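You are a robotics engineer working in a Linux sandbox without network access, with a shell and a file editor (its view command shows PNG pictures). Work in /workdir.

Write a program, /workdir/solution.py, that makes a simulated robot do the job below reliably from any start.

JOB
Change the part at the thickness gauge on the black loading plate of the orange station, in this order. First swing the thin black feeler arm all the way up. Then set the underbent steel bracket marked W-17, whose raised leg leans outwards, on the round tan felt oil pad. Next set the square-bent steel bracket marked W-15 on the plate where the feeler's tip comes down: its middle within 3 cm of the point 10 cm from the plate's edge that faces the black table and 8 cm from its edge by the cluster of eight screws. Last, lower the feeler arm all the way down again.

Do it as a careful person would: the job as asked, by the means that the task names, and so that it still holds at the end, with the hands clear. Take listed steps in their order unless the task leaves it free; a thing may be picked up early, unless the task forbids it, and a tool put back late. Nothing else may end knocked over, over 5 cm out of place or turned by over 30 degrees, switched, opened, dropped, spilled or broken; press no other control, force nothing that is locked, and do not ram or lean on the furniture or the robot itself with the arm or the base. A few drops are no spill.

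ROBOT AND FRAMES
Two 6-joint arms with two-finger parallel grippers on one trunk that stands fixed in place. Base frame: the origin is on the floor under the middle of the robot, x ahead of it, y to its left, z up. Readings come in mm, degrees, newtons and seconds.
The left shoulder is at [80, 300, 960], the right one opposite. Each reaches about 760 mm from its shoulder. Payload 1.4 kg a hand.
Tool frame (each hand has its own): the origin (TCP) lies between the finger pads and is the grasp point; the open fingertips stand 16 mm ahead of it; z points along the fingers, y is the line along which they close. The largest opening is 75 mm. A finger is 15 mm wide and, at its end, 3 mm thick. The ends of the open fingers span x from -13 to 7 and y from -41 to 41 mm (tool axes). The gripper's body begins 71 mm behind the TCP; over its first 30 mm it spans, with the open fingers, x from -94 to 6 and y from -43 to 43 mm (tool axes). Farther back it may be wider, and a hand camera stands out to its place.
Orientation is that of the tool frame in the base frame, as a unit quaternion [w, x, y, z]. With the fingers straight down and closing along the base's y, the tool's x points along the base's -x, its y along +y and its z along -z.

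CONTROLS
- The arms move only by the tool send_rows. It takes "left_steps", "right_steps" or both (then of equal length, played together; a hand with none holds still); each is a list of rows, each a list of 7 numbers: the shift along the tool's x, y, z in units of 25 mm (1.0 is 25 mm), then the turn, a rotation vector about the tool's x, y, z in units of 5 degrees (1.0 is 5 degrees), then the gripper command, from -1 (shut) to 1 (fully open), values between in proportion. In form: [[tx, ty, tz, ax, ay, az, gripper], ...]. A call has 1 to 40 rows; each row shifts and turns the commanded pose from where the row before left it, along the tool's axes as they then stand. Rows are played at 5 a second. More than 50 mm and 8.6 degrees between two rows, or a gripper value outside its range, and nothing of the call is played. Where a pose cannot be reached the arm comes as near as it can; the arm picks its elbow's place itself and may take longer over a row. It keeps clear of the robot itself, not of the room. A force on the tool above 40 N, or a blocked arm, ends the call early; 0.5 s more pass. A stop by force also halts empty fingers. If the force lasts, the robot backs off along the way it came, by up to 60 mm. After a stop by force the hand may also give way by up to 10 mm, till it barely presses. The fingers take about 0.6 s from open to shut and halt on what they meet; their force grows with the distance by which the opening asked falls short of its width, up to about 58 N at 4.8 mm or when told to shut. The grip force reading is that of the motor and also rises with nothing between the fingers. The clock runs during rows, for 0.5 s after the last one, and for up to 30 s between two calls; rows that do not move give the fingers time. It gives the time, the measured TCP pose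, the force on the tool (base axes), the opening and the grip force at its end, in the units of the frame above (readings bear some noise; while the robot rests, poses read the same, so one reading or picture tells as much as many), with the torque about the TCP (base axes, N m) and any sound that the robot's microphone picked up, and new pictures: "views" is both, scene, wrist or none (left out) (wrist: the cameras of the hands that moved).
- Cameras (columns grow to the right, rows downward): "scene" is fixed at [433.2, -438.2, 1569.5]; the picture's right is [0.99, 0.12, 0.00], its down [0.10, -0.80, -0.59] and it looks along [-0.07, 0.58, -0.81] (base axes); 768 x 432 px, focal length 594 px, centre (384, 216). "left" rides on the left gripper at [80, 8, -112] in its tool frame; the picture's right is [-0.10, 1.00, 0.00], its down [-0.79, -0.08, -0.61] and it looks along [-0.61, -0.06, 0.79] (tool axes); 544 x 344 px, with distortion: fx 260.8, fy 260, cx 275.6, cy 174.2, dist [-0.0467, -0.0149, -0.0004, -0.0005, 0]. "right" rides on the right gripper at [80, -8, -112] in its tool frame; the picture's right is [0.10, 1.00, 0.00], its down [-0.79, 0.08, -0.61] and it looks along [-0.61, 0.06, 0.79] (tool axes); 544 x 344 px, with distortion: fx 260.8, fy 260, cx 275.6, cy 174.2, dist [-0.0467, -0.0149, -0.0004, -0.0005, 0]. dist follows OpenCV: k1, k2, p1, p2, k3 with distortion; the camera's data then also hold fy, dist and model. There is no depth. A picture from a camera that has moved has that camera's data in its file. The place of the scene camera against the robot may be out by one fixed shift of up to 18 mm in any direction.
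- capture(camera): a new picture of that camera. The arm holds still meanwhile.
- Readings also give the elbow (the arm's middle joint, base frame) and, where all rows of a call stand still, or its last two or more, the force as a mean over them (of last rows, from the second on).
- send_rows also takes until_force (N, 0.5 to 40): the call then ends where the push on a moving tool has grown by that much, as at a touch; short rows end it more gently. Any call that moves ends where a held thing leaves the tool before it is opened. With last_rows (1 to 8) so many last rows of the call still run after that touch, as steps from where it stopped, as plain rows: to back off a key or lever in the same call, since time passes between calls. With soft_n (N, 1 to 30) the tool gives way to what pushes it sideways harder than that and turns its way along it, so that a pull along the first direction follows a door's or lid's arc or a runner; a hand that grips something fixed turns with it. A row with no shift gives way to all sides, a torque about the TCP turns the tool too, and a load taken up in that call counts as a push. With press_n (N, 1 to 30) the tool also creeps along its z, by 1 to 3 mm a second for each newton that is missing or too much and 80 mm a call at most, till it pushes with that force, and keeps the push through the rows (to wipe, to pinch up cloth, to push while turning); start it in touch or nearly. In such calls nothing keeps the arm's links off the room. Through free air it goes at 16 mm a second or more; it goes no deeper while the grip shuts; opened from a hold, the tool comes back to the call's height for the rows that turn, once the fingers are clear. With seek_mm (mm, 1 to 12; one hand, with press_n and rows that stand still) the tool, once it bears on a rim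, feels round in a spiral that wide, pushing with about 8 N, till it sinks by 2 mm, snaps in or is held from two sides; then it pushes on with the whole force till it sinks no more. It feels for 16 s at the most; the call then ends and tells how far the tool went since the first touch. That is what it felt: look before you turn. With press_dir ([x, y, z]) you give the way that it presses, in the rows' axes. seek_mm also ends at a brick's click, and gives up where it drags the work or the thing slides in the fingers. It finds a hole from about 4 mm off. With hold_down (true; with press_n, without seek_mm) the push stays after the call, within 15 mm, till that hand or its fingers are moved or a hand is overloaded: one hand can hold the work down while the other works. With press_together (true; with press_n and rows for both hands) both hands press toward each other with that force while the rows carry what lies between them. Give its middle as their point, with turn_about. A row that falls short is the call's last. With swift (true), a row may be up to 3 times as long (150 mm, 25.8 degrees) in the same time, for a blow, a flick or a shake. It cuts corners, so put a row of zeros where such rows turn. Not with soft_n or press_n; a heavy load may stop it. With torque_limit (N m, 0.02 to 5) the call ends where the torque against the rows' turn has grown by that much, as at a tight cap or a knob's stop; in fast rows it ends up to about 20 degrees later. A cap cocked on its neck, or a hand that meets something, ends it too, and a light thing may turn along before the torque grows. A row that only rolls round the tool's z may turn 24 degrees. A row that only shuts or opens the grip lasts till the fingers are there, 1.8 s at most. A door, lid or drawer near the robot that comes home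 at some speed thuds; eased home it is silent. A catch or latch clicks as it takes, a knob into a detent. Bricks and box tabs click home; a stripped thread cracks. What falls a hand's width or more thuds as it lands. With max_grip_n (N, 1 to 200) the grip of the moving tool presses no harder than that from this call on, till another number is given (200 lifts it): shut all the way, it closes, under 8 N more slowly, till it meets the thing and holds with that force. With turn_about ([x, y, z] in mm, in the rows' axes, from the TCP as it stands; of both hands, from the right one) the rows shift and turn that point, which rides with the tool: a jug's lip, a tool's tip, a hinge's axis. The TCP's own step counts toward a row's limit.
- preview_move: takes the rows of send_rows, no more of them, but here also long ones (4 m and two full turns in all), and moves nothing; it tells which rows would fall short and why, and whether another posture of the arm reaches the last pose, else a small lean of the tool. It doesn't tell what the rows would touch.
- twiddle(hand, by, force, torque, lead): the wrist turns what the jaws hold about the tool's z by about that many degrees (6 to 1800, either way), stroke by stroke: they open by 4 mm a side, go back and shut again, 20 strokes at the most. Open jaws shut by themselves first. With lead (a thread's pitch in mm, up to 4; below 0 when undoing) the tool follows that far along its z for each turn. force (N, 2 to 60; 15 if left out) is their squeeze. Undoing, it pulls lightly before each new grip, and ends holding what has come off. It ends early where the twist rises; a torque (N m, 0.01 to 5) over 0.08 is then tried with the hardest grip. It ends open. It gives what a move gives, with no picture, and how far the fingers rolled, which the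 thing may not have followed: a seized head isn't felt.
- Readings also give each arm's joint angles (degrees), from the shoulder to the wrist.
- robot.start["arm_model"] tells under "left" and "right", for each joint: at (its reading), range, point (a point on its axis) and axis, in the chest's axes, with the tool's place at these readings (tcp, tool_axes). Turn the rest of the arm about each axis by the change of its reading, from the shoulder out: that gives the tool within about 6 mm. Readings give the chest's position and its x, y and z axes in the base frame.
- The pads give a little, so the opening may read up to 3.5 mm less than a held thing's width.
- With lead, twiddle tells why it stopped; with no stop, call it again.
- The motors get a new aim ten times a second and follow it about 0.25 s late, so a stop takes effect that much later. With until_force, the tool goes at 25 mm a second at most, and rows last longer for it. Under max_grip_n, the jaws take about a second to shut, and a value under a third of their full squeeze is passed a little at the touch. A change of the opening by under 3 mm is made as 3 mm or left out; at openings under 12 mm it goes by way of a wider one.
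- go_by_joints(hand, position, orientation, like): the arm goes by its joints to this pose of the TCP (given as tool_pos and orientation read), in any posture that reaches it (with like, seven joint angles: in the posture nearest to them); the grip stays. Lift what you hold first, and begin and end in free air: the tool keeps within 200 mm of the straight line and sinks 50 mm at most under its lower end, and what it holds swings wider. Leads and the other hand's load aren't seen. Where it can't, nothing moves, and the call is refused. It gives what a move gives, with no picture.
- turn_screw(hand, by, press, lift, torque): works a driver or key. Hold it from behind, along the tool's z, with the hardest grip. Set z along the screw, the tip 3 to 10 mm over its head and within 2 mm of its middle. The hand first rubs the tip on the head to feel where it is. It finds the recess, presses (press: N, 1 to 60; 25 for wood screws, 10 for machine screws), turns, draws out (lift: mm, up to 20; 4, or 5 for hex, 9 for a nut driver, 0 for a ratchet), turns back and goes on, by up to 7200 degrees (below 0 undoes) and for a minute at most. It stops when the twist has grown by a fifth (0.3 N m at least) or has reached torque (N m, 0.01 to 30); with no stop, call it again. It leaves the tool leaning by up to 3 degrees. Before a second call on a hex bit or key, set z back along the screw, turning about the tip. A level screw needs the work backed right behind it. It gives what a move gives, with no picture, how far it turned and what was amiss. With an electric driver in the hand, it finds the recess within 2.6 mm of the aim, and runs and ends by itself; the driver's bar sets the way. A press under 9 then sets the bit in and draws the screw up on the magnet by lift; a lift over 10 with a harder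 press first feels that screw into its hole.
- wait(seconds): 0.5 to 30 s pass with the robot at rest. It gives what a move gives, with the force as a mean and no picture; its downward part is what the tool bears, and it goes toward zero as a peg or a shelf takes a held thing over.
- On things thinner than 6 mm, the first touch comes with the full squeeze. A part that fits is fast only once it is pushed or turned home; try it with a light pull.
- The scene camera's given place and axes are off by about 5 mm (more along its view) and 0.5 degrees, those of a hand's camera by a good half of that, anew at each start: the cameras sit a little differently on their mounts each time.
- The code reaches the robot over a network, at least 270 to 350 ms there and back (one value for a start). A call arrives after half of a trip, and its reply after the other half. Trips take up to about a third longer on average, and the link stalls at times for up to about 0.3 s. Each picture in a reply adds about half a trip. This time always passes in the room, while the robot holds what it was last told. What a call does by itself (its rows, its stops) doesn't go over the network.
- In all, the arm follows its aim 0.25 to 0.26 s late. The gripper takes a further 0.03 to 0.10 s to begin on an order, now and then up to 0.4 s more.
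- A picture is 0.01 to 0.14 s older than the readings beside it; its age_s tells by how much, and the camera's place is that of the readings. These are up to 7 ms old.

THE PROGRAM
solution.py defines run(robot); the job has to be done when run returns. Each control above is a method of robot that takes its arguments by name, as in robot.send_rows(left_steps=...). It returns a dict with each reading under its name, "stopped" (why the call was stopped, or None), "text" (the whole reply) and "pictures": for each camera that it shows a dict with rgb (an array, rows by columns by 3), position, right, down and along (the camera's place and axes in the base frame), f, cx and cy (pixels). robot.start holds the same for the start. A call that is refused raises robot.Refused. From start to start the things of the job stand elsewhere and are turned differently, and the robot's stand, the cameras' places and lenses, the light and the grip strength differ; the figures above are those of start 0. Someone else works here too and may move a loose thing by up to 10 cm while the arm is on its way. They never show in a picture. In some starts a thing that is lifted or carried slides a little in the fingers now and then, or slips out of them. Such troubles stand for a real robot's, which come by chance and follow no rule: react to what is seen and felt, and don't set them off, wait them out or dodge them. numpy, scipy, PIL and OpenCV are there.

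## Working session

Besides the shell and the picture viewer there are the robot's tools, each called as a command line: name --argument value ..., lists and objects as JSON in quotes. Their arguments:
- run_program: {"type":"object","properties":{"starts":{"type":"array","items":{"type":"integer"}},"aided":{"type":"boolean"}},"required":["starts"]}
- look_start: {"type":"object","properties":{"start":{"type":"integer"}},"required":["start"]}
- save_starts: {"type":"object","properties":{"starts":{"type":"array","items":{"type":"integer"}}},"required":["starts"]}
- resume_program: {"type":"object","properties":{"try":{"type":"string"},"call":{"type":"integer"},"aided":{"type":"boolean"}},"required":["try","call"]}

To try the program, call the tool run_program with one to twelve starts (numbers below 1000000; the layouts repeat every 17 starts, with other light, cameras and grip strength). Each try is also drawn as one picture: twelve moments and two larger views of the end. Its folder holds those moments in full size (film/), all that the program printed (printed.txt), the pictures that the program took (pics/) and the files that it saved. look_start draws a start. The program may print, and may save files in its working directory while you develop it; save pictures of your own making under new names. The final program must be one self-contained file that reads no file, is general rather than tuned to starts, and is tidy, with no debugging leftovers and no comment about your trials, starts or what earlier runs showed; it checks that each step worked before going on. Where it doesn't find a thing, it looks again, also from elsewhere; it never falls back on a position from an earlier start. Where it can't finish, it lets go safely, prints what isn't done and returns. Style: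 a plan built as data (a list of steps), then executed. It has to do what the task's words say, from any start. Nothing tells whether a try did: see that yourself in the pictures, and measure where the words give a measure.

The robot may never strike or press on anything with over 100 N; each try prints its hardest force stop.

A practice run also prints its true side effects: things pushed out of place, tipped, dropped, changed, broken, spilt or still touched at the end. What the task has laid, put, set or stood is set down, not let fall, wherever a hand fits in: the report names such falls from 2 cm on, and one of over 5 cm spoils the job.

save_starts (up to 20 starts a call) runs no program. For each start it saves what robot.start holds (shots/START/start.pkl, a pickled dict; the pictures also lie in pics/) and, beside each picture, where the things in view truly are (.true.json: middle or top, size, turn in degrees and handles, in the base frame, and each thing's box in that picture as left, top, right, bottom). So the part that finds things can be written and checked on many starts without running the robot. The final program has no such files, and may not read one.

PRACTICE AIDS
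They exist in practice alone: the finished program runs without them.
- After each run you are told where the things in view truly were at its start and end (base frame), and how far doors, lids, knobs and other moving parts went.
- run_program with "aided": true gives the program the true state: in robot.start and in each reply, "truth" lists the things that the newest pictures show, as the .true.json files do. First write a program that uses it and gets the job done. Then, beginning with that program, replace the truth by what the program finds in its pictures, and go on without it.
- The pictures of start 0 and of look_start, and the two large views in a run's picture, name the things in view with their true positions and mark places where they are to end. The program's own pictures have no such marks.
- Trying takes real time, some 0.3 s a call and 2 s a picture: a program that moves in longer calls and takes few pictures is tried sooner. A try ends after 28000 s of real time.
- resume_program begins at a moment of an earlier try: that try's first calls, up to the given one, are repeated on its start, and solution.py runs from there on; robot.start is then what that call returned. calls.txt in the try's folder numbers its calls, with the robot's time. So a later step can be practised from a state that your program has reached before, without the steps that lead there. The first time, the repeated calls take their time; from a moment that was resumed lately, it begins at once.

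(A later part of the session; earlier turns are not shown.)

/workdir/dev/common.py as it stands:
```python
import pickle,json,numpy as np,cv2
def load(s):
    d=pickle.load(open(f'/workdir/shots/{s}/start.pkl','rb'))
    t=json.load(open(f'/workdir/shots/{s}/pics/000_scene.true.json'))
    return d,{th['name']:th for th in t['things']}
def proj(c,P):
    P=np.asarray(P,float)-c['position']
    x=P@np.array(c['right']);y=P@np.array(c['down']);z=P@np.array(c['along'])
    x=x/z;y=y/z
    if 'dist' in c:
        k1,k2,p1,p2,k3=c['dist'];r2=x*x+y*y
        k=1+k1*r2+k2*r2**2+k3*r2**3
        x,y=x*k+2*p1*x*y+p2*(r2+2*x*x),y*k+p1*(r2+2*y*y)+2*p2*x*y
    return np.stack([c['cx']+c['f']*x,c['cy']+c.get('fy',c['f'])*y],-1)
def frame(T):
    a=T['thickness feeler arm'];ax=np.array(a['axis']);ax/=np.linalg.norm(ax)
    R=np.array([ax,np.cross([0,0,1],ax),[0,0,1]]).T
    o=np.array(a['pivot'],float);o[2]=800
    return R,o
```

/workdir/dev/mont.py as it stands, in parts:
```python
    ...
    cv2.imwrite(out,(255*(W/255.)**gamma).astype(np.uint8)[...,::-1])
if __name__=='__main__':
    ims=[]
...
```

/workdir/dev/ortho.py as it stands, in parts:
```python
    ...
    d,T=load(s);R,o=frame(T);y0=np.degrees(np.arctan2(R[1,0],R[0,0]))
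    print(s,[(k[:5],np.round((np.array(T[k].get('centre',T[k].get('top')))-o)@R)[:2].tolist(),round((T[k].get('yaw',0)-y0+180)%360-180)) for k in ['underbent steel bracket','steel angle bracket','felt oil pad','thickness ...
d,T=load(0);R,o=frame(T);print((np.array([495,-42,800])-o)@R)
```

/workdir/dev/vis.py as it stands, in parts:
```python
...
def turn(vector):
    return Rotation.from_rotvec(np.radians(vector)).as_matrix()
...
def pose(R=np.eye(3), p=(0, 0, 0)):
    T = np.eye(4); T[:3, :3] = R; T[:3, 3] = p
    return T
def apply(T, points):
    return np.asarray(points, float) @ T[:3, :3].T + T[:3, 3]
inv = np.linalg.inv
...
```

View /tmp/o.png

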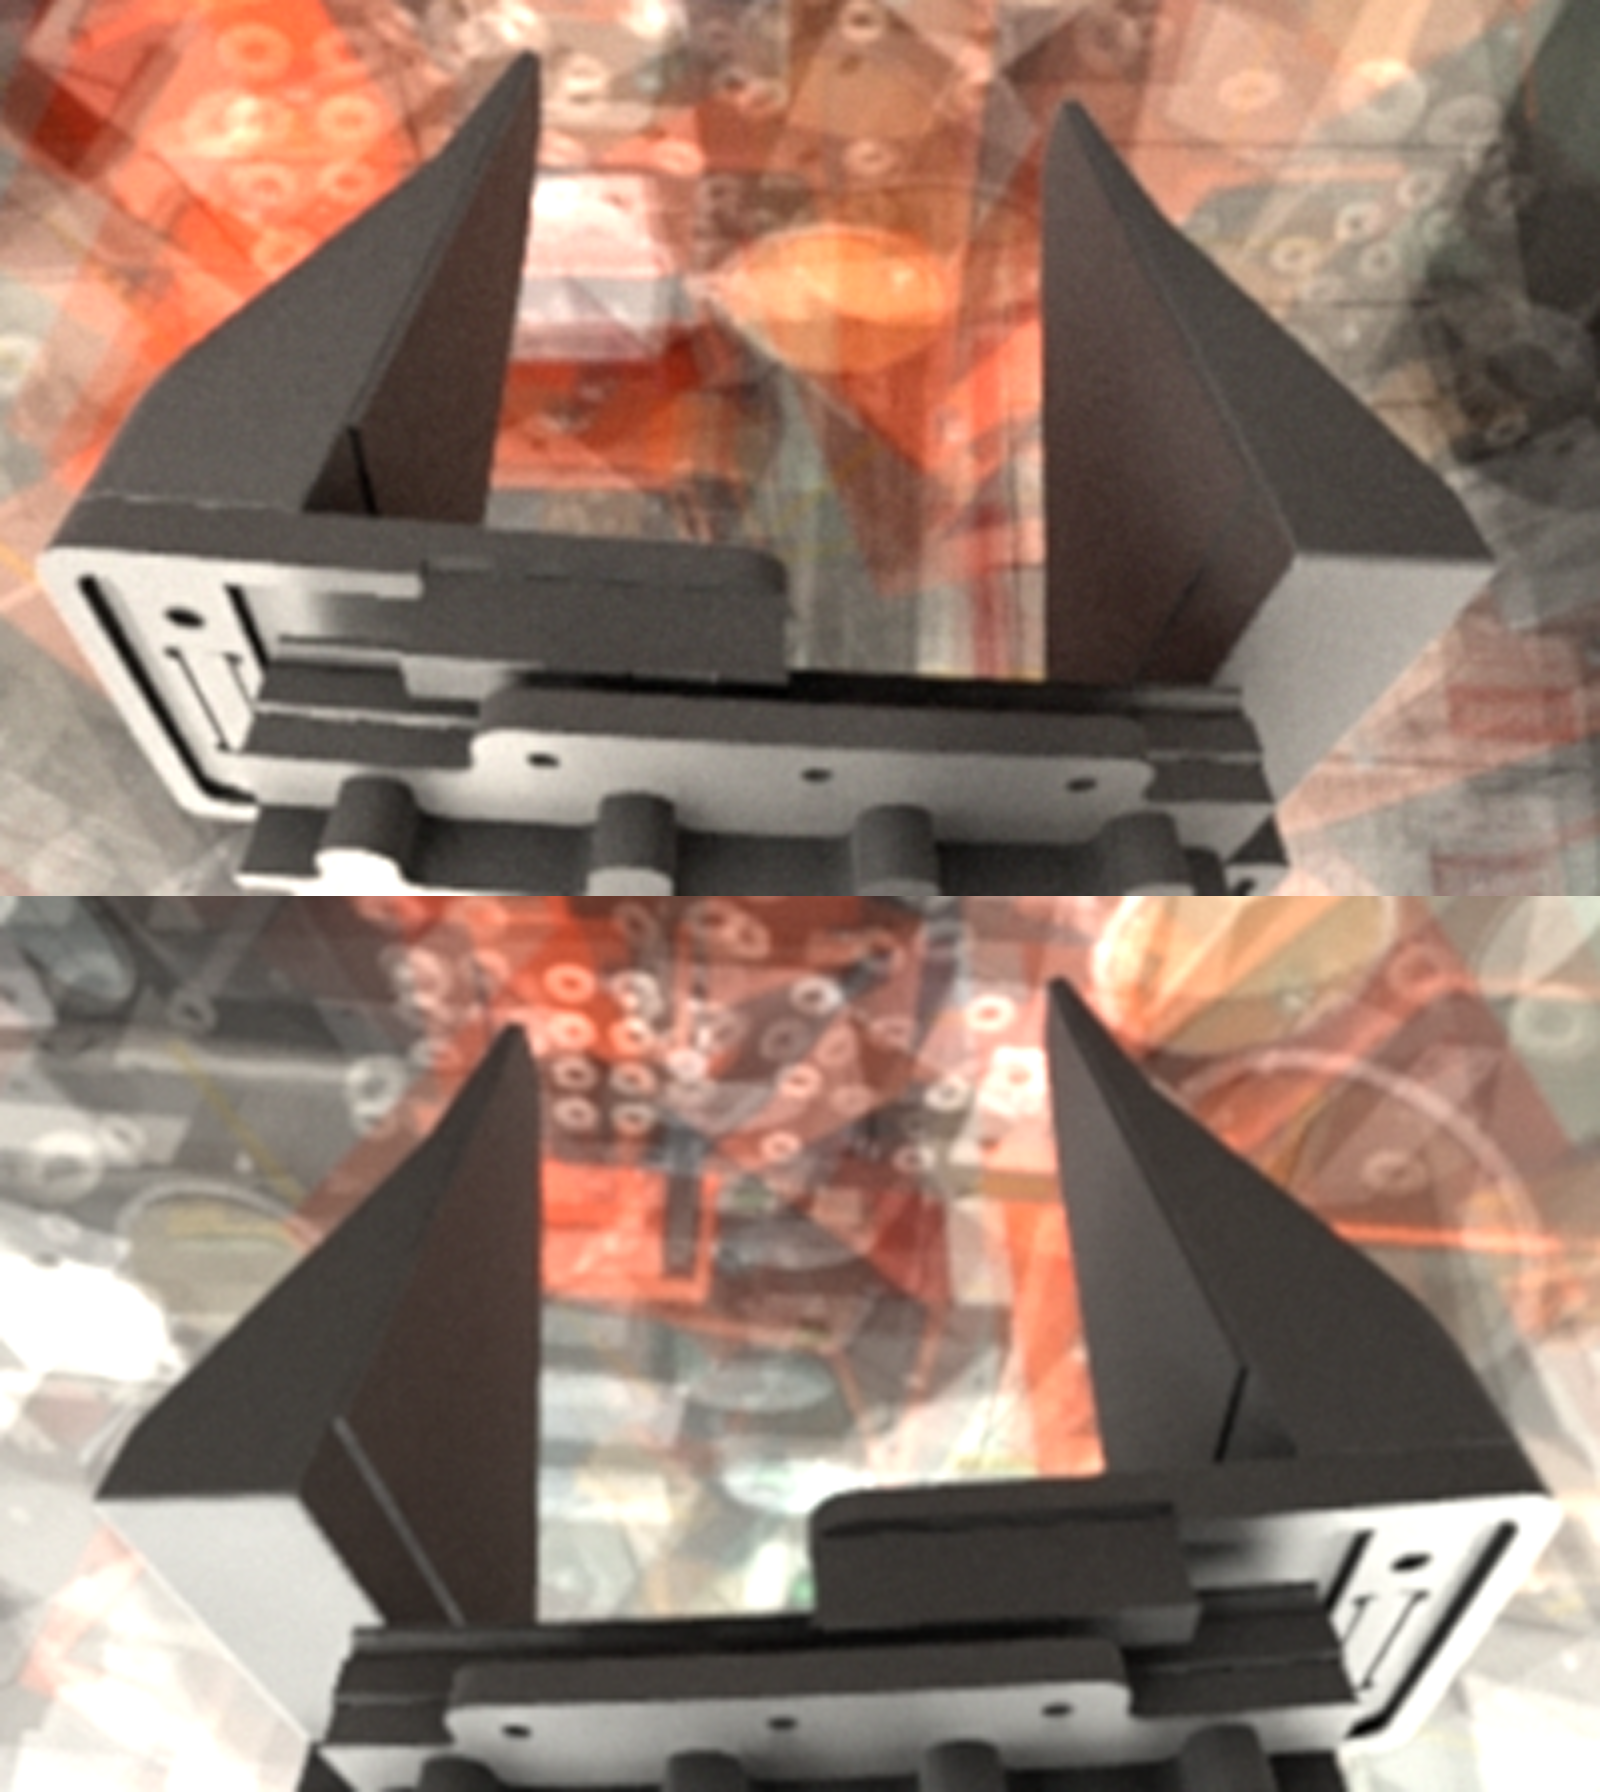

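View /tmp/o2.png

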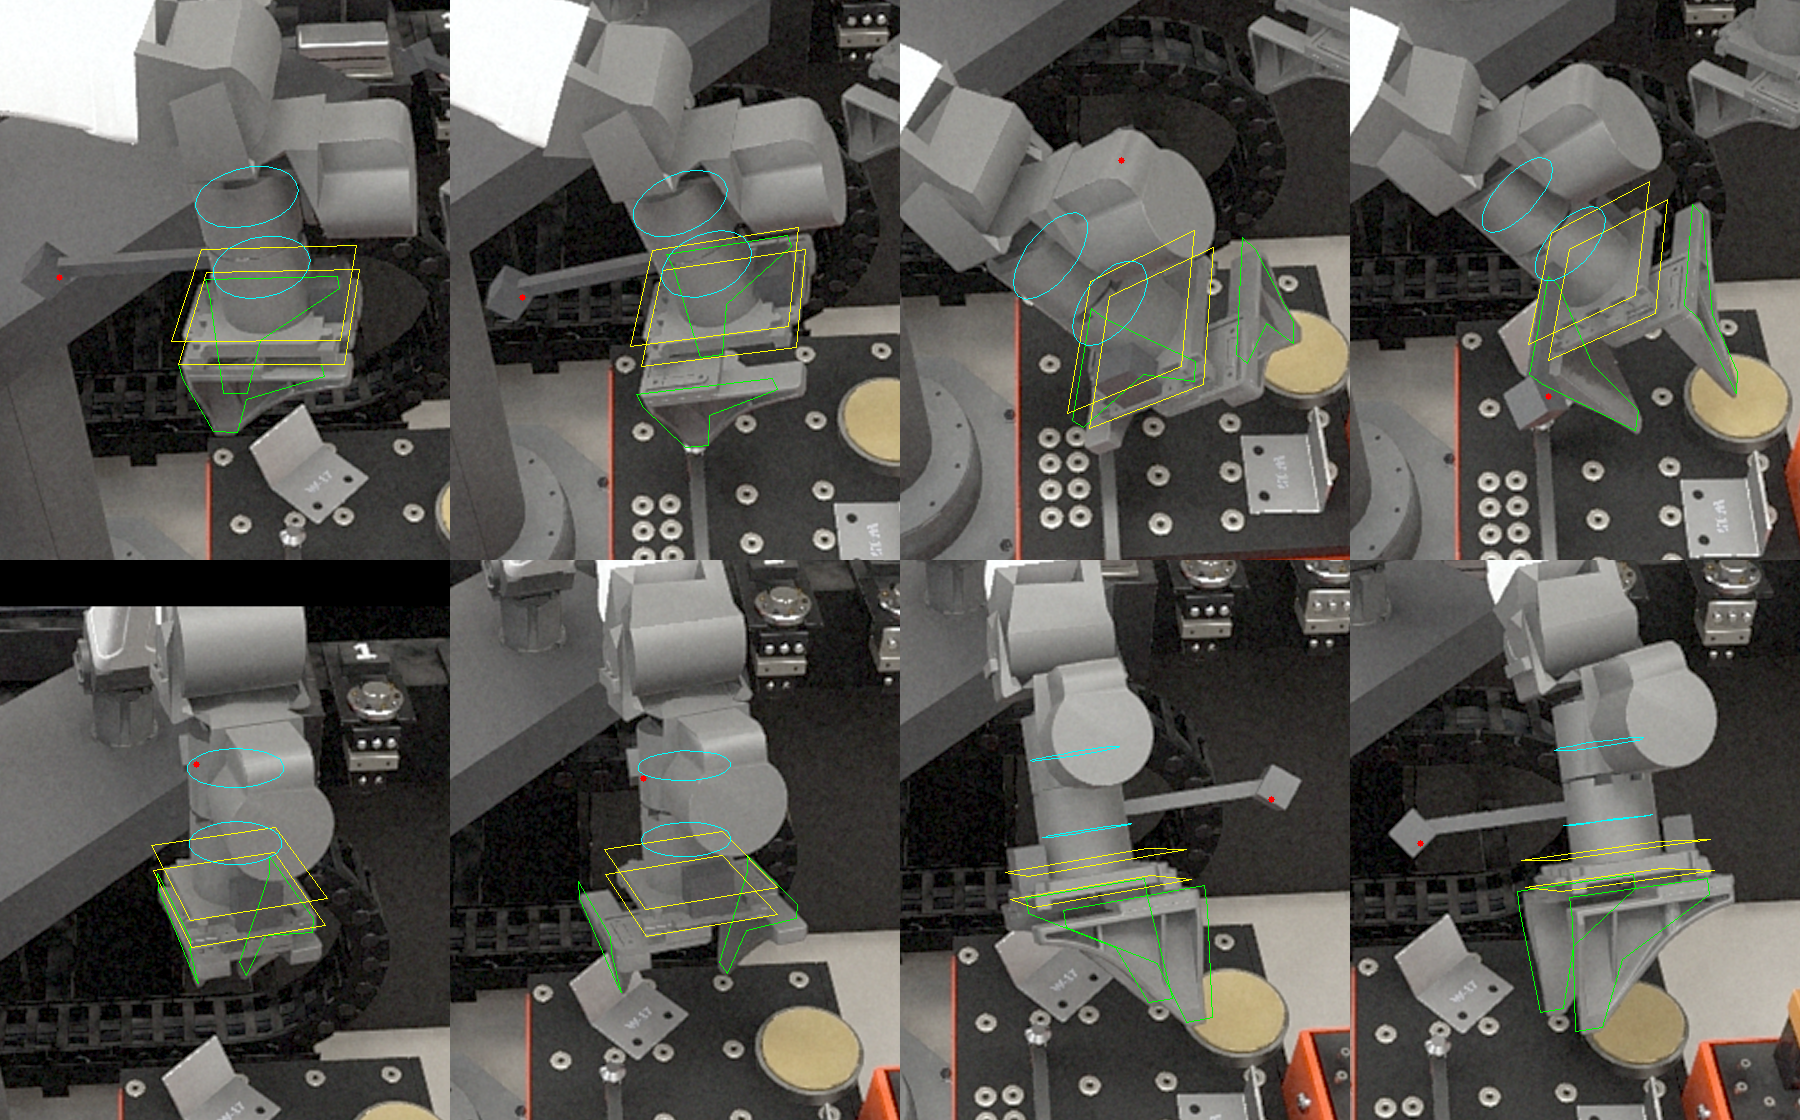

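```bash
cd /workdir/dev; cat > kin.py <<'E'
from vis import *
def unit(v): return v/np.maximum(np.linalg.norm(v,axis=-1,keepdims=True),1e-9)
def dot(a,b): return np.sum(a*b,-1)
class Kin:
    def __init__(self, model, chest):
        use=[0,1,3,4,5,6]
        self.at=np.array(model['at'])[use]; self.range=np.array(model['range'])[use]
        self.point=np.array(model['point'])[use]+chest; self.axis=unit(np.array(model['axis'])[use])
        self.tool=pose(Rotation.from_matrix(np.array(model['tool_axes']).T).as_matrix(),np.array(model['tcp'])+chest)
        P,A=self.point,self.axis
        wrist=P[4]+A[4]*((P[5]-P[4])@A[4])
        self.wrist=apply(inv(self.tool),wrist)
        self.offset=np.linalg.norm((P[1]-P[0])[:2])
        self.links=[np.linalg.norm(v) for v in(P[2]-P[1],P[3]-P[2],wrist-P[3])]
        self.sign=np.ones(6);self.zero=np.zeros(6)
        raw=self.joints(self.tool)
        self.sign=np.sign(self.joints(self.forward(self.at+1))-raw)
        self.zero=self.at-self.sign*raw
    def forward(self,q):
        T=np.eye(4)
        for p,a,d in zip(self.point,self.axis,q-self.at):
            R=turn(a*d);T=T@pose(R,p-R@p)
        return T@self.tool
    def joints(self,T):
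        R,p=T[...,:3,:3],T[...,:3,3]
        w=p+R@self.wrist-[*self.point[0,:2],self.point[1,2]]
        yaw=np.arctan2(w[...,1],w[...,0])
        out=np.stack([np.cos(yaw),np.sin(yaw),0*yaw],-1);side=np.cross([0,0,1],out)
        z=R[...,2]
        pitch=np.arctan2(dot(z,out),z[...,2])%(2*np.pi)
        a,b,c=self.links
        r=dot(w,out)-self.offset-c*np.sin(pitch);h=w[...,2]-c*np.cos(pitch)
        elbow=np.arccos(np.clip((r*r+h*h-a*a-b*b)/(2*a*b),-1,1))
        shoulder=np.arctan2(r,h)-np.arctan2(b*np.sin(elbow),a+b*np.cos(elbow))
        hinge=unit(np.cross(side,z))
        roll=np.arctan2(dot(R[...,1],hinge),dot(R[...,0],hinge))
        raw=np.stack([yaw,shoulder,elbow,pitch-shoulder-elbow,np.arcsin(dot(z,side)),roll],-1)
        return np.degrees(raw)*self.sign+self.zero
E
cat > t4.py <<'E'
from common import *
from kin import *
np.set_printoptions(suppress=True,precision=2,linewidth=170,floatmode='fixed',sign=' ')
def qR(q): return Rotation.from_quat([q[1],q[2],q[3],q[0]]).as_matrix()
log=pickle.load(open('../runs/002_start3/log.pkl','rb'))
for s in (0,10,16,3):
  d,T=load(s)
  K={h:Kin(d['arm_model'][h],np.array([0,0,960])) for h in('left','right')}
  for k in K.values(): print(k.sign,k.zero,k.links,k.wrist)
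q0=0
for r in log:
    h=r['hand'];k=K[h];tool=pose(qR(r[h+'_orientation']),r[h+'_tool_pos'])
    q=np.array(r[h+'_joint angles'])[[0,1,3,4,5,6]]
    qc=k.joints(pose(r['cmd'][1],r['cmd'][0]))
    print(h[0],k.joints(tool)-q,k.forward(q)[:3,3]-tool[:3,3],'lag',qc-k.joints(tool),'moved',np.round(q-q0,1));q0=q
E
python3 t4.py
```

```text
[-1.00  1.00  1.00  1.00  1.00  1.00] [ -0.01   0.01  13.74 -13.75  90.00  -0.01] [np.float64(263.9911172748054), np.float64(252.26638698011277), np.float64(74.00790667397878)] [ -43.93   -0.06 -166.29]
[ 1.00  1.00  1.00  1.00 -1.00 -1.00] [  0.01  -0.01  13.77 -13.76  90.00   0.00] [np.float64(263.9925377733242), np.float64(252.23134222376095), np.float64(73.92369407369088)] [ -43.98   -0.03 -166.35]
[-1.00  1.00  1.00  1.00  1.00  1.00] [ -0.00   0.01  13.75 -13.77  90.00   0.01] [np.float64(263.9345752265133), np.float64(252.28053829021374), np.float64(73.99800017647769)] [ -44.02    0.04 -166.30]
[ 1.00  1.00  1.00  1.00 -1.00 -1.00] [ -0.00   0.02  13.74 -13.75  90.00  -0.01] [np.float64(264.03721328630934), np.float64(252.2975425960388), np.float64(74.05143227196403)] [ -43.97   -0.03 -166.30]
[-1.00  1.00  1.00  1.00  1.00  1.00] [  0.00  -0.03  13.78 -13.75  90.00  -0.00] [np.float64(264.03562259664886), np.float64(252.1839606319165), np.float64(73.90779502168537)] [ -44.06    0.02 -166.37]
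[ 1.00  1.00  1.00  1.00 -1.00 -1.00] [  0.00  -0.00  13.77 -13.76  90.00   0.01] [np.float64(263.9942991808725), np.float64(252.19028530060388), np.float64(74.00397607335097)] [ -44.01   -0.02 -166.30]
[-1.00  1.00  1.00  1.00  1.00  1.00] [ -0.00  -0.02  13.76 -13.75  90.00  -0.01] [np.float64(264.0375920205303), np.float64(252.19861220871138), np.float64(73.95267433101327)] [ -44.04    0.01 -166.31]
[ 1.00  1.00  1.00  1.00 -1.00 -1.00] [  0.00   0.02  13.73 -13.75  90.00  -0.01] [np.float64(264.0370807292037), np.float64(252.28071666300622), np.float64(74.00255034384307)] [ -43.97   -0.01 -166.28]
r [-0.01 -0.06  0.12 -0.09  0.04  0.04] [ 0.14  0.17  0.20] lag [-0.03 -0.71 -0.71  0.50  0.00 -0.03] moved [ 0.20 25.10 81.30 74.20 90.30 -0.20]
r [-0.01 -0.03  0.06 -0.06  0.04  0.04] [ 0.04  0.17  0.10] lag [-0.03 -0.73 -0.66  0.47  0.00 -0.03] moved [ 0.00  0.00  0.00  0.00  0.00  0.00]
r [-0.03  0.00  0.04 -0.06  0.07  0.08] [-0.33  0.26  0.21] lag [ 0.04  0.68 -0.35  0.09  0.17 -0.39] moved [ 35.60  16.10 -27.70   0.60  -0.40   1.30]
r [-0.07 -0.02  0.16 -0.09 -0.07 -0.09] [-0.10  0.41  0.54] lag [ 0.08  0.70 -0.36  0.12  0.31 -0.12] moved [ 0.00  0.00 -0.10  0.00  0.00 -0.10]
r [ 0.02 -0.11  0.17 -0.11 -0.08 -0.01] [ 0.33 -0.25 -0.10] lag [ 0.09  0.69 -0.38  0.13  0.32  0.00] moved [-0.10  0.10  0.00  0.00  0.00 -0.20]
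r [-0.07 -0.07  0.11 -0.09 -0.08 -0.00] [-0.19  0.26 -0.05] lag [ 0.08  0.42  0.23 -0.20  0.32 -0.01] moved [ 0.10  0.00  1.00 -1.00  0.00  0.00]
r [-0.03  0.15 -0.22  0.14 -0.03  0.03] [-0.23 -0.02  0.09] lag [ 0.04  0.02  0.22 -0.40  0.27 -0.04] moved [ 0.00  0.00  1.80 -1.30  0.00  0.00]
r [-0.06  0.09 -0.17  0.10 -0.11  0.01] [-0.21 -0.01 -0.11] lag [ 0.07  0.27 -0.50  0.21  0.35 -0.02] moved [ 0.00  0.00 -0.80  0.70  0.00  0.00]
r [-0.04 -0.00  0.01  0.05 -0.07  0.03] [ 0.14  0.18 -0.04] lag [ 0.05  0.59 -0.61  0.47  0.31 -0.04] moved [ 0.00  0.00 -1.60  1.10  0.00  0.00]
r [-0.06  0.09 -0.15  0.10 -0.03 -0.10] [-0.34  0.30  0.05] lag [ 0.27  0.59 -0.38  0.35  0.32  0.29] moved [ 0.10  0.50 -1.10  0.50  0.00  0.10]
r [ 0.02  0.05 -0.10  0.10  0.02 -0.03] [ 0.07  0.00 -0.11] lag [ 0.30  0.95 -0.99  0.60  0.33  0.32] moved [ 0.20  0.30 -0.50  0.20  0.00  0.20]
r [-0.01 -0.10  0.19 -0.13 -0.03  0.06] [ 0.10 -0.01  0.02] lag [ 0.12  0.49 -0.42  0.38  0.32  0.03] moved [-0.10  0.00  0.20  0.00  0.00 -0.10]
r [-0.03 -0.12  0.25 -0.16 -0.02 -0.07] [ 0.01  0.30  0.12] lag [-0.06 -0.09 -0.05 -0.02  0.26 -0.14] moved [-0.10  0.00  0.60  0.00  0.00  0.00]
r [ 0.01 -0.06  0.06 -0.11 -0.01 -0.01] [-0.17 -0.22 -0.19] lag [-0.20 -0.74  0.12 -0.17  0.20 -0.20] moved [-0.20  0.00  1.00 -0.30  0.00 -0.30]
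r [ 0.02 -0.12  0.11 -0.04  0.01 -0.00] [ 0.26 -0.05 -0.51] lag [-0.05  0.92 -0.32 -0.24  0.13  0.12] moved [ -0.10   0.90   2.50 -19.60   0.20  -0.30]
r [-0.04  0.10 -0.09  0.08 -0.00  0.02] [-0.21  0.29  0.42] lag [-0.30 -0.61 -0.10 -0.01 -0.22  0.26] moved [-4.80 -5.70 14.50 -7.80 -1.80 65.20]
r [ 0.03 -0.01 -0.03  0.01 -0.10 -0.11] [ 0.13 -0.54 -0.22] lag [ 0.21 -1.07  0.54 -0.43  0.32 -0.10] moved [   9.70    0.80   -1.10    0.70    3.90 -130.20]
r [ 0.04 -0.08  0.17 -0.23  0.02  0.04] [-0.08 -0.44  0.01] lag [-0.23  0.65  0.33  0.07 -0.30  0.36] moved [-7.00  4.00 -4.10  3.10 -2.50 62.60]
r [-0.04  0.07 -0.09  0.09  0.01  0.01] [-0.17  0.37  0.24] lag [-0.31  1.03 -0.98  0.02 -0.53 -0.36] moved [-1.50  3.50 -8.00 -9.70 -1.10 -0.40]
r [ 0.02  0.10 -0.12  0.06 -0.08  0.01] [ 0.02 -0.46  0.22] lag [-0.20 -0.65 -0.16 -0.05  0.26  0.30] moved [ -7.20  -8.30  25.80 -26.10  -6.10  84.70]
r [ 0.03 -0.07  0.09 -0.04 -0.06 -0.04] [ 0.34 -0.30 -0.25] lag [ 0.26  0.68 -0.34 -0.03  0.50 -0.11] moved [  5.30   8.30 -28.10  23.30   4.10 -85.70]
r [-0.04 -0.06  0.03  0.02 -0.07 -0.02] [-0.02  0.24 -0.37] lag [ 0.10 -0.64  0.17 -0.50 -0.17 -0.23] moved [  5.20  -9.90  30.60 -24.50   3.90 -86.10]
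r [-0.02  0.05 -0.09  0.08  0.01 -0.00] [-0.09  0.14 -0.05] lag [-0.17  0.23 -0.21  0.54 -0.07  0.40] moved [  0.70   5.90 -32.60  60.10  -0.30  89.90]
r [ 0.02 -0.04  0.07 -0.04  0.03 -0.00] [ 0.10 -0.01  0.09] lag [-0.06 -0.23 -0.46  0.46  0.11 -0.29] moved [-35.80 -17.00  27.50   0.00   0.00  -0.30]
l [ 0.00  0.01 -0.09  0.11  0.05  0.03] [ 0.05 -0.10 -0.35] lag [-0.04 -0.58 -0.85  0.52 -0.11 -0.04] moved [ 0.10  0.40  0.30  0.40  0.10 -0.40]
l [ 0.00 -0.08 -0.01 -0.00  0.05  0.03] [-0.05 -0.10 -0.45] lag [-0.04 -0.49 -0.94  0.63 -0.11 -0.04] moved [ 0.00  0.00  0.00  0.00  0.00  0.00]
l [ 0.01 -0.00 -0.11  0.19  0.10  0.03] [ 0.22 -0.35 -0.51] lag [ 0.29  1.40 -1.84  1.08  0.14 -0.14] moved [ 35.20  15.50 -26.20  -1.00  -0.40   1.20]
l [ 0.04 -0.15  0.14 -0.04  0.13  0.01] [ 0.24 -0.22 -0.43] lag [ 0.27  1.34 -1.70  1.11  0.12 -0.02] moved [ 0.00  0.20 -0.40  0.20  0.00 -0.10]
l [ 0.05 -0.13  0.11 -0.03  0.13  0.02] [ 0.24 -0.12 -0.43] lag [ 0.26  1.32 -1.67  1.09  0.11 -0.03] moved [ 0.00  0.00  0.00  0.00  0.00  0.00]
l [ 0.04  0.09 -0.12  0.14  0.06  0.01] [ 0.23 -0.00  0.14] lag [ 0.27  0.87  0.01  0.01  0.19 -0.02] moved [ 0.00  0.00  0.10 -0.40  0.00  0.00]
l [ 0.05 -0.13  0.18 -0.18  0.10  0.02] [-0.03  0.18 -0.19] lag [ 0.26  0.91 -0.53  0.26  0.15 -0.03] moved [ 0.00  0.00  1.70 -1.20  0.00  0.00]
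l [ 0.05  0.03 -0.03 -0.03  0.06  0.03] [-0.04  0.36  0.14] lag [ 0.25  0.83 -0.78  0.49  0.18 -0.04] moved [ 0.00  0.10 -1.00  0.90  0.00  0.00]
l [-0.04  0.24 -0.33  0.25  0.10  0.03] [-0.38 -0.42  0.34] lag [ 0.25  0.65 -0.42  0.41  0.15 -0.04] moved [ 0.10  0.20 -1.60  1.10  0.00  0.00]
l [-0.02 -0.05  0.02 -0.08  0.01  0.01] [-0.30  0.05 -0.28] lag [ 0.12  0.36 -0.38  0.43  0.18 -0.32] moved [-0.20  0.00  0.60 -0.10  0.00  0.00]
l [-0.07  0.08 -0.18  0.12 -0.06 -0.15] [-0.40 -0.34 -0.18] lag [-0.03 -0.24 -0.22  0.04  0.20 -0.36] moved [-0.10 -0.10  1.00 -0.20  0.00 -0.10]
l [-0.04  0.04  0.01  0.07 -0.04 -0.02] [ 0.16 -0.38  0.35] lag [ 0.14  0.37 -1.27  0.48  0.23 -0.19] moved [ 0.10  0.00 -0.10  0.00  0.00  0.00]
l [-0.03 -0.09  0.04  0.01  0.09  0.04] [-0.09 -0.48 -0.47] lag [ 0.23  0.88 -1.00  0.75  0.16  0.05] moved [ 0.20  0.20 -1.30  0.20  0.00  0.00]
l [-0.02  0.01  0.02 -0.01  0.02 -0.05] [-0.10 -0.25  0.22] lag [ 0.33  0.88 -0.91  0.70  0.28  0.14] moved [ 0.20  0.50 -1.10  0.50  0.00  0.30]
l [-0.04 -0.09  0.19 -0.13 -0.08 -0.03] [ 0.07 -0.18  0.17] lag [ 0.00  1.09 -0.85  0.38  0.12 -0.16] moved [ -0.20   1.20   3.90 -20.00   0.30  -0.30]
l [ 0.05  0.01 -0.06  0.01  0.04 -0.01] [ 0.01  0.43 -0.26] lag [ 0.20 -1.09  0.56 -0.52  0.09 -0.48] moved [  4.90  -4.70  13.00  -6.50   2.10 -65.00]
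l [-0.03 -0.10  0.20 -0.10  0.08  0.05] [ 0.04 -0.59  0.18] lag [-0.22 -0.82  0.30 -0.21 -0.39  0.12] moved [ -9.80  -0.40   0.40  -0.40  -3.90 130.00]
l [-0.04  0.03 -0.16  0.17 -0.08  0.05] [-0.03 -0.06 -0.43] lag [ 0.35  0.44  0.22  0.00  0.51 -0.34] moved [  2.30   4.50  -4.10   3.10   0.60 -67.00]
l [ 0.02 -0.01 -0.11  0.10  0.05  0.03] [ 0.03  0.11 -0.58] lag [-0.07  0.62 -0.30 -0.35 -0.37 -0.18] moved [-1.30  3.90 -9.10 -9.00 -0.60 -1.30]
l [-0.03  0.02 -0.22  0.18  0.02 -0.07] [-0.53  0.03 -0.89] lag [-0.11 -0.94  0.32 -0.36 -0.55 -0.28] moved [  3.80 -10.20  29.10 -28.00   2.40 -86.80]
l [ 0.02 -0.01 -0.04  0.00 -0.08 -0.03] [ 0.09  0.40 -0.29] lag [-0.13  0.63 -0.26  0.17 -0.18  0.28] moved [ -5.00   9.70 -30.70  24.60  -3.50  85.60]
l [-0.07  0.07 -0.23  0.25 -0.08 -0.09] [-0.30 -0.33 -0.21] lag [-0.12 -1.03  0.55 -0.53  0.16  0.60] moved [ -5.70  -7.90  27.50 -22.80  -4.70  85.90]
l [-0.05  0.00 -0.11  0.07 -0.03 -0.12] [-0.28 -0.24 -0.45] lag [ 0.36  0.49 -0.75  0.59  0.38  0.01] moved [ 10.70   3.70 -29.00  58.60   7.20 -81.20]
l [-0.00  0.01  0.01 -0.01  0.03  0.04] [ 0.02 -0.08  0.10] lag [-0.33 -0.28 -0.26  0.53  0.00 -0.45] moved [-34.90 -16.70  26.60   0.50   0.40  -0.80]
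```

```bash
cd /workdir/dev; cat > feas.py <<'E'
from common import *
from kin import *
import time
np.set_printoptions(suppress=True,precision=1,linewidth=170)
def box(u,v,z,r=0.):
    b=np.array([u,v,z],float);return (pose(p=b.mean(1)),(b[:,1]-b[:,0])/2,r)
def bar(a,b,hw,ht):
    a,b=np.array(a,float),np.array(b,float);d=b-a
    return (pose(turn([np.degrees(np.arctan2(d[1],d[0])),0,0]),[0,*(a+b)/2]),np.array([hw,np.hypot(*d)/2,ht]),0.)
def put(T,solids): return [(T@S,h,r) for S,h,r in solids]
STATION=[box((180,295),(-62,195),(-500,72)),box((215,270),(35,180),(0,165)),box((262,290),(0,228),(0,250)),box((-62,20),(-60,100),(-500,-15))]
PLATE=[box((-62,182),(100,340),(-500,0))]
line=[(0,-30),(42,0),(102,17),(170,31),(224,31)]
FEELER=[bar(a,b,5,7) for a,b in zip(line,line[1:])]+[box((-9,9),(203,221),(38,50),9),box((-4,4),(209,217),(0,24),4)]
PIV=np.array([0,0,-35.])
def feelT(a): return pose(turn([a,0,0]),PIV)@pose(p=-PIV)
LEG={'W-15':((-25,1.5),(23.5,1.5),(23.5,40)),'W-17':((-36.5,1.5),(13,1.5),(35.3,33.2))}
BR={k:[bar(l[0],l[1],30,1.5),bar(l[1],l[2],30,1.5)] for k,l in LEG.items()}
PAD=[box((-41,41),(-41,41),(0,19),41)]
def distance(solids,P):
    best=np.full(P.shape[:-1],1e3)
    for T,h,r in solids:
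        q=abs((P-T[:3,3])@T[:3,:3])-h+[r,r,0]
        flat=np.hypot(np.maximum(q[...,0],0),np.maximum(q[...,1],0))+np.minimum(np.maximum(q[...,0],q[...,1]),0)-r
        best=np.minimum(best,np.hypot(np.maximum(flat,0),np.maximum(q[...,2],0))+np.minimum(np.maximum(flat,q[...,2]),0))
    return best
FINGER=[(14.5,-11,3),(7,-13,4.5),(0,-16,6),(-9,-21,8),(-19,-27,11),(-30,-34,14),(-40,-45,17),(-50,-68,19),(-61,-94,20)]
def hand(w,side):
    S=[]
    for z,back,t in FINGER:
        for x in np.linspace(back+t/2,6-t/2,int((6-back-t)/(6+t/2))+2):
            for s in(-1,1): S.append((x,s*(w+t)/2,z,t/2))
    S+=[(x,y,-81,14) for x in(-82,-57,-31,-6) for y in(-32,-11,11,32)]
    S+=[(-44,0,z,34) for z in(-110,-140,-170,-205,-240)]
    S+=[(x,side*x/10,-119,7) for x in range(-5,70,12)]+[(86,8*side,-119,19)]
    return np.array(S,float)
def clear(solids,T,S):
    P=np.einsum('...ij,nj->...ni',T[...,:3,:3],S[:,:3])+T[...,None,:3,3]
    return (distance(solids,P)-S[:,3]).min(-1)
def frame_yz(y,z,p): return pose(np.array([np.cross(y,z),y,z],float).T,p)
def grasps(name):
    _,b,t=[np.array([0,*p]) for p in LEG[name]];a=unit(t-b);X=np.array([1.,0,0]);n=np.cross(a,X);out=[]
    for f in(1,-1):
        for ph in range(-70,71,5):
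            c,s=np.cos(np.radians(ph)),np.sin(np.radians(ph))
            for x0 in(0,-14,14): out.append(('pinch',f,ph,x0,24,frame_yz(f*n,-a*c+X*s,t-a*(12 if name=='W-15' else 6)+x0*X)))
            G=frame_yz(f*X,[0,s,-c],b+a*(23/a[2]));out.append(('width',f,ph,0,75,G@pose(p=[4,0,0])))
    return out
def margin(k,B,T):
    q=k.joints(B@T);m=np.minimum(q-k.range[:,0],k.range[:,1]-q);m[...,2]=q[...,2]-13.75-20
    return m.min(-1)
def Tof(B,t): return inv(B)@pose(turn([0,0,t['yaw']]),[*t['centre'][:2],800])
if __name__=='__main__':
  for s in range(17):
    d,T=load(s);R,o=frame(T);B=pose(R,o)
    K={h:Kin(d['arm_model'][h],np.array([0,0,960])) for h in('left','right')}
    A,W,P=[Tof(B,T[k]) for k in['underbent steel bracket','steel angle bracket','felt oil pad']]
    print('start',s)
    for name,S0,others,goal in(('W-17',A,put(W,BR['W-15']),P[:3,3]+[0,0,19]),('W-15',W,put(P@pose(p=[0,0,3]),PAD),np.array([12,203,0]))):
        obs=STATION+put(feelT(40),FEELER)+others
        for h,k in K.items():
            res={}
            for kind,f,ph,x0,w,G in grasps(name):
                Ts=np.array([S0@G,pose(p=[0,0,35])@S0@G,S0@G@pose(p=[0,0,-45])]);m=margin(k,B,Ts).min()
                if m<3: continue
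                H=hand(w,1 if h=='left' else -1);c=min(clear(obs+put(P,PAD),Ts,H).min(),clear(PLATE,Ts,H).min()+12)
                if c<0: continue
                Y=np.array([pose(turn([0,0,y]),goal) for y in range(0,360,10)])
                Tp=np.stack([Y@G,pose(p=[0,0,20])@Y@G],1);mp=margin(k,B,Tp).min(1);cp=clear(obs,Tp[:,0],H)
                if name=='W-15':
                    legp=np.array([(x,23.5,38,1.5) for x in range(-30,31,6)]);cp=np.where(clear(FEELER,Y,legp)>5,cp,-9)
                sc=np.minimum(np.minimum(mp,cp),min(m,c));i=sc.argmax()
                if sc[i]>res.get(kind,(-9,))[0]: res[kind]=(round(sc[i]),f'f{f} ph{ph} x{x0} m{m:.0f} c{c:.0f} yaw{i*10} mp{mp[i]:.0f} cp{cp[i]:.0f}')
            print('   ',name,h[0],res)
E
time python3 feas.py
```

```text
start 0
    W-17 l {'pinch': (23, 'f-1 ph-65 x-14 m23 c23 yaw40 mp25 cp106'), 'width': (20, 'f-1 ph60 x0 m34 c20 yaw130 mp28 cp45')}
    W-17 r {'width': (20, 'f1 ph-55 x0 m37 c20 yaw40 mp22 cp100'), 'pinch': (23, 'f-1 ph-65 x0 m30 c23 yaw100 mp24 cp87')}
    W-15 l {'width': (5, 'f1 ph-55 x0 m40 c5 yaw330 mp51 cp14')}
    W-15 r {}
start 1
    W-17 l {'pinch': (22, 'f-1 ph-60 x0 m22 c22 yaw40 mp22 cp94'), 'width': (21, 'f-1 ph70 x0 m33 c21 yaw150 mp25 cp33')}
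    W-17 r {'width': (4, 'f1 ph-45 x0 m4 c6 yaw80 mp6 cp56'), 'pinch': (24, 'f-1 ph-70 x0 m26 c24 yaw110 mp27 cp66')}
    W-15 l {'pinch': (0, 'f1 ph40 x-14 m5 c0 yaw240 mp27 cp23')}
    W-15 r {}
start 2
    W-17 l {'pinch': (5, 'f1 ph45 x-14 m44 c5 yaw0 mp41 cp127')}
    W-17 r {}
    W-15 l {}
    W-15 r {}
start 3
    W-17 l {'pinch': (24, 'f-1 ph-70 x0 m29 c24 yaw50 mp30 cp64'), 'width': (22, 'f1 ph-70 x0 m36 c22 yaw0 mp43 cp60')}
    W-17 r {'width': (22, 'f1 ph-70 x0 m28 c22 yaw30 mp25 cp63'), 'pinch': (24, 'f1 ph70 x-14 m26 c24 yaw0 mp46 cp68')}
    W-15 l {'pinch': (0, 'f1 ph60 x-14 m47 c0 yaw240 mp47 cp30')}
    W-15 r {'width': (8, 'f-1 ph45 x0 m8 c9 yaw250 mp66 cp14')}
start 4
    W-17 l {'width': (22, 'f1 ph-70 x0 m29 c22 yaw0 mp43 cp82'), 'pinch': (23, 'f1 ph65 x0 m25 c23 yaw0 mp36 cp87')}
    W-17 r {'pinch': (24, 'f1 ph70 x0 m38 c24 yaw0 mp42 cp88')}
    W-15 l {}
    W-15 r {}
start 5
    W-17 l {'width': (13, 'f1 ph-15 x0 m13 c19 yaw10 mp14 cp56'), 'pinch': (23, 'f-1 ph-65 x0 m32 c23 yaw40 mp23 cp90')}
    W-17 r {'pinch': (22, 'f-1 ph-65 x-14 m22 c23 yaw100 mp26 cp45'), 'width': (22, 'f1 ph-70 x0 m34 c22 yaw40 mp28 cp65')}
    W-15 l {}
    W-15 r {}
start 6
    W-17 l {'width': (19, 'f-1 ph50 x0 m63 c19 yaw140 mp33 cp22')}
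    W-17 r {}
    W-15 l {'pinch': (26, 'f1 ph50 x0 m30 c26 yaw250 mp54 cp29')}
    W-15 r {'pinch': (14, 'f1 ph55 x-14 m14 c19 yaw280 mp32 cp61')}
start 7
    W-17 l {'pinch': (4, 'f1 ph70 x-14 m14 c4 yaw0 mp22 cp89'), 'width': (19, 'f-1 ph50 x0 m54 c19 yaw140 mp33 cp21')}
    W-17 r {'width': (18, 'f-1 ph50 x0 m57 c19 yaw260 mp18 cp20')}
    W-15 l {'width': (13, 'f1 ph-40 x0 m20 c13 yaw310 mp28 cp17'), 'pinch': (8, 'f1 ph55 x-14 m8 c13 yaw240 mp50 cp9')}
    W-15 r {'pinch': (19, 'f1 ph40 x14 m20 c19 yaw290 mp32 cp23')}
start 8
    W-17 l {'width': (21, 'f1 ph-65 x0 m27 c21 yaw0 mp44 cp85'), 'pinch': (19, 'f-1 ph0 x14 m34 c19 yaw20 mp30 cp85')}
    W-17 r {'width': (13, 'f1 ph-30 x0 m13 c18 yaw70 mp18 cp48'), 'pinch': (23, 'f1 ph65 x0 m29 c23 yaw0 mp54 cp87')}
    W-15 l {'pinch': (24, 'f1 ph40 x-14 m46 c24 yaw240 mp55 cp26')}
    W-15 r {'width': (9, 'f-1 ph40 x0 m24 c9 yaw240 mp61 cp11')}
start 9
    W-17 l {'width': (22, 'f1 ph-70 x0 m25 c22 yaw0 mp40 cp77'), 'pinch': (20, 'f1 ph45 x14 m22 c20 yaw0 mp46 cp79')}
    W-17 r {'width': (5, 'f1 ph-35 x0 m5 c18 yaw60 mp11 cp81'), 'pinch': (23, 'f1 ph65 x0 m31 c23 yaw0 mp56 cp83')}
    W-15 l {'pinch': (0, 'f1 ph45 x-14 m12 c0 yaw240 mp43 cp21')}
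    W-15 r {'pinch': (1, 'f1 ph40 x-14 m44 c1 yaw270 mp5 cp40')}
start 10
    W-17 l {'width': (20, 'f1 ph-60 x0 m34 c20 yaw0 mp43 cp121'), 'pinch': (19, 'f-1 ph0 x14 m26 c19 yaw20 mp21 cp126')}
    W-17 r {}
    W-15 l {'pinch': (26, 'f1 ph50 x-14 m38 c26 yaw260 mp63 cp31')}
    W-15 r {}
start 11
    W-17 l {'width': (20, 'f1 ph-5 x0 m25 c20 yaw0 mp23 cp69'), 'pinch': (23, 'f1 ph65 x0 m23 c23 yaw0 mp28 cp134')}
    W-17 r {'pinch': (24, 'f1 ph70 x0 m32 c24 yaw0 mp46 cp134'), 'width': (19, 'f-1 ph45 x0 m19 c19 yaw260 mp21 cp68')}
    W-15 l {}
    W-15 r {'pinch': (-2, 'f-1 ph-35 x-14 m5 c7 yaw240 mp5 cp-2')}
start 12
    W-17 l {'width': (13, 'f1 ph-15 x0 m13 c19 yaw0 mp18 cp41'), 'pinch': (23, 'f1 ph65 x0 m31 c23 yaw0 mp28 cp76')}
    W-17 r {'width': (22, 'f-1 ph70 x0 m36 c22 yaw210 mp25 cp32')}
    W-15 l {'width': (9, 'f1 ph-50 x0 m41 c9 yaw320 mp47 cp23')}
    W-15 r {'pinch': (1, 'f1 ph30 x14 m7 c1 yaw280 mp11 cp5')}
start 13
    W-17 l {'width': (22, 'f-1 ph-55 x0 m26 c22 yaw90 mp27 cp73'), 'pinch': (22, 'f-1 ph-60 x0 m22 c22 yaw40 mp26 cp117')}
    W-17 r {'width': (22, 'f1 ph-70 x0 m32 c22 yaw40 mp29 cp115'), 'pinch': (21, 'f1 ph55 x14 m37 c21 yaw0 mp36 cp112')}
    W-15 l {'pinch': (11, 'f1 ph40 x-14 m15 c11 yaw240 mp55 cp23')}
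    W-15 r {}
start 14
    W-17 l {'width': (22, 'f-1 ph70 x0 m36 c22 yaw140 mp23 cp22')}
    W-17 r {'width': (22, 'f-1 ph70 x0 m28 c22 yaw220 mp24 cp28')}
    W-15 l {}
    W-15 r {}
start 15
    W-17 l {'width': (22, 'f-1 ph70 x0 m33 c22 yaw140 mp24 cp28')}
    W-17 r {'pinch': (2, 'f-1 ph-70 x-14 m26 c2 yaw90 mp9 cp62'), 'width': (22, 'f-1 ph70 x0 m22 c22 yaw210 mp25 cp42')}
    W-15 l {}
    W-15 r {}
start 16
    W-17 l {'width': (19, 'f-1 ph50 x0 m58 c19 yaw120 mp20 cp53')}
    W-17 r {'pinch': (3, 'f-1 ph-70 x14 m11 c3 yaw110 mp9 cp105')}
    W-15 l {'width': (18, 'f1 ph-15 x0 m44 c19 yaw260 mp18 cp19'), 'pinch': (3, 'f-1 ph-5 x14 m26 c5 yaw330 mp3 cp39')}
    W-15 r {}
real	0m11.771s
user	0m11.564s
sys	0m0.149s
```

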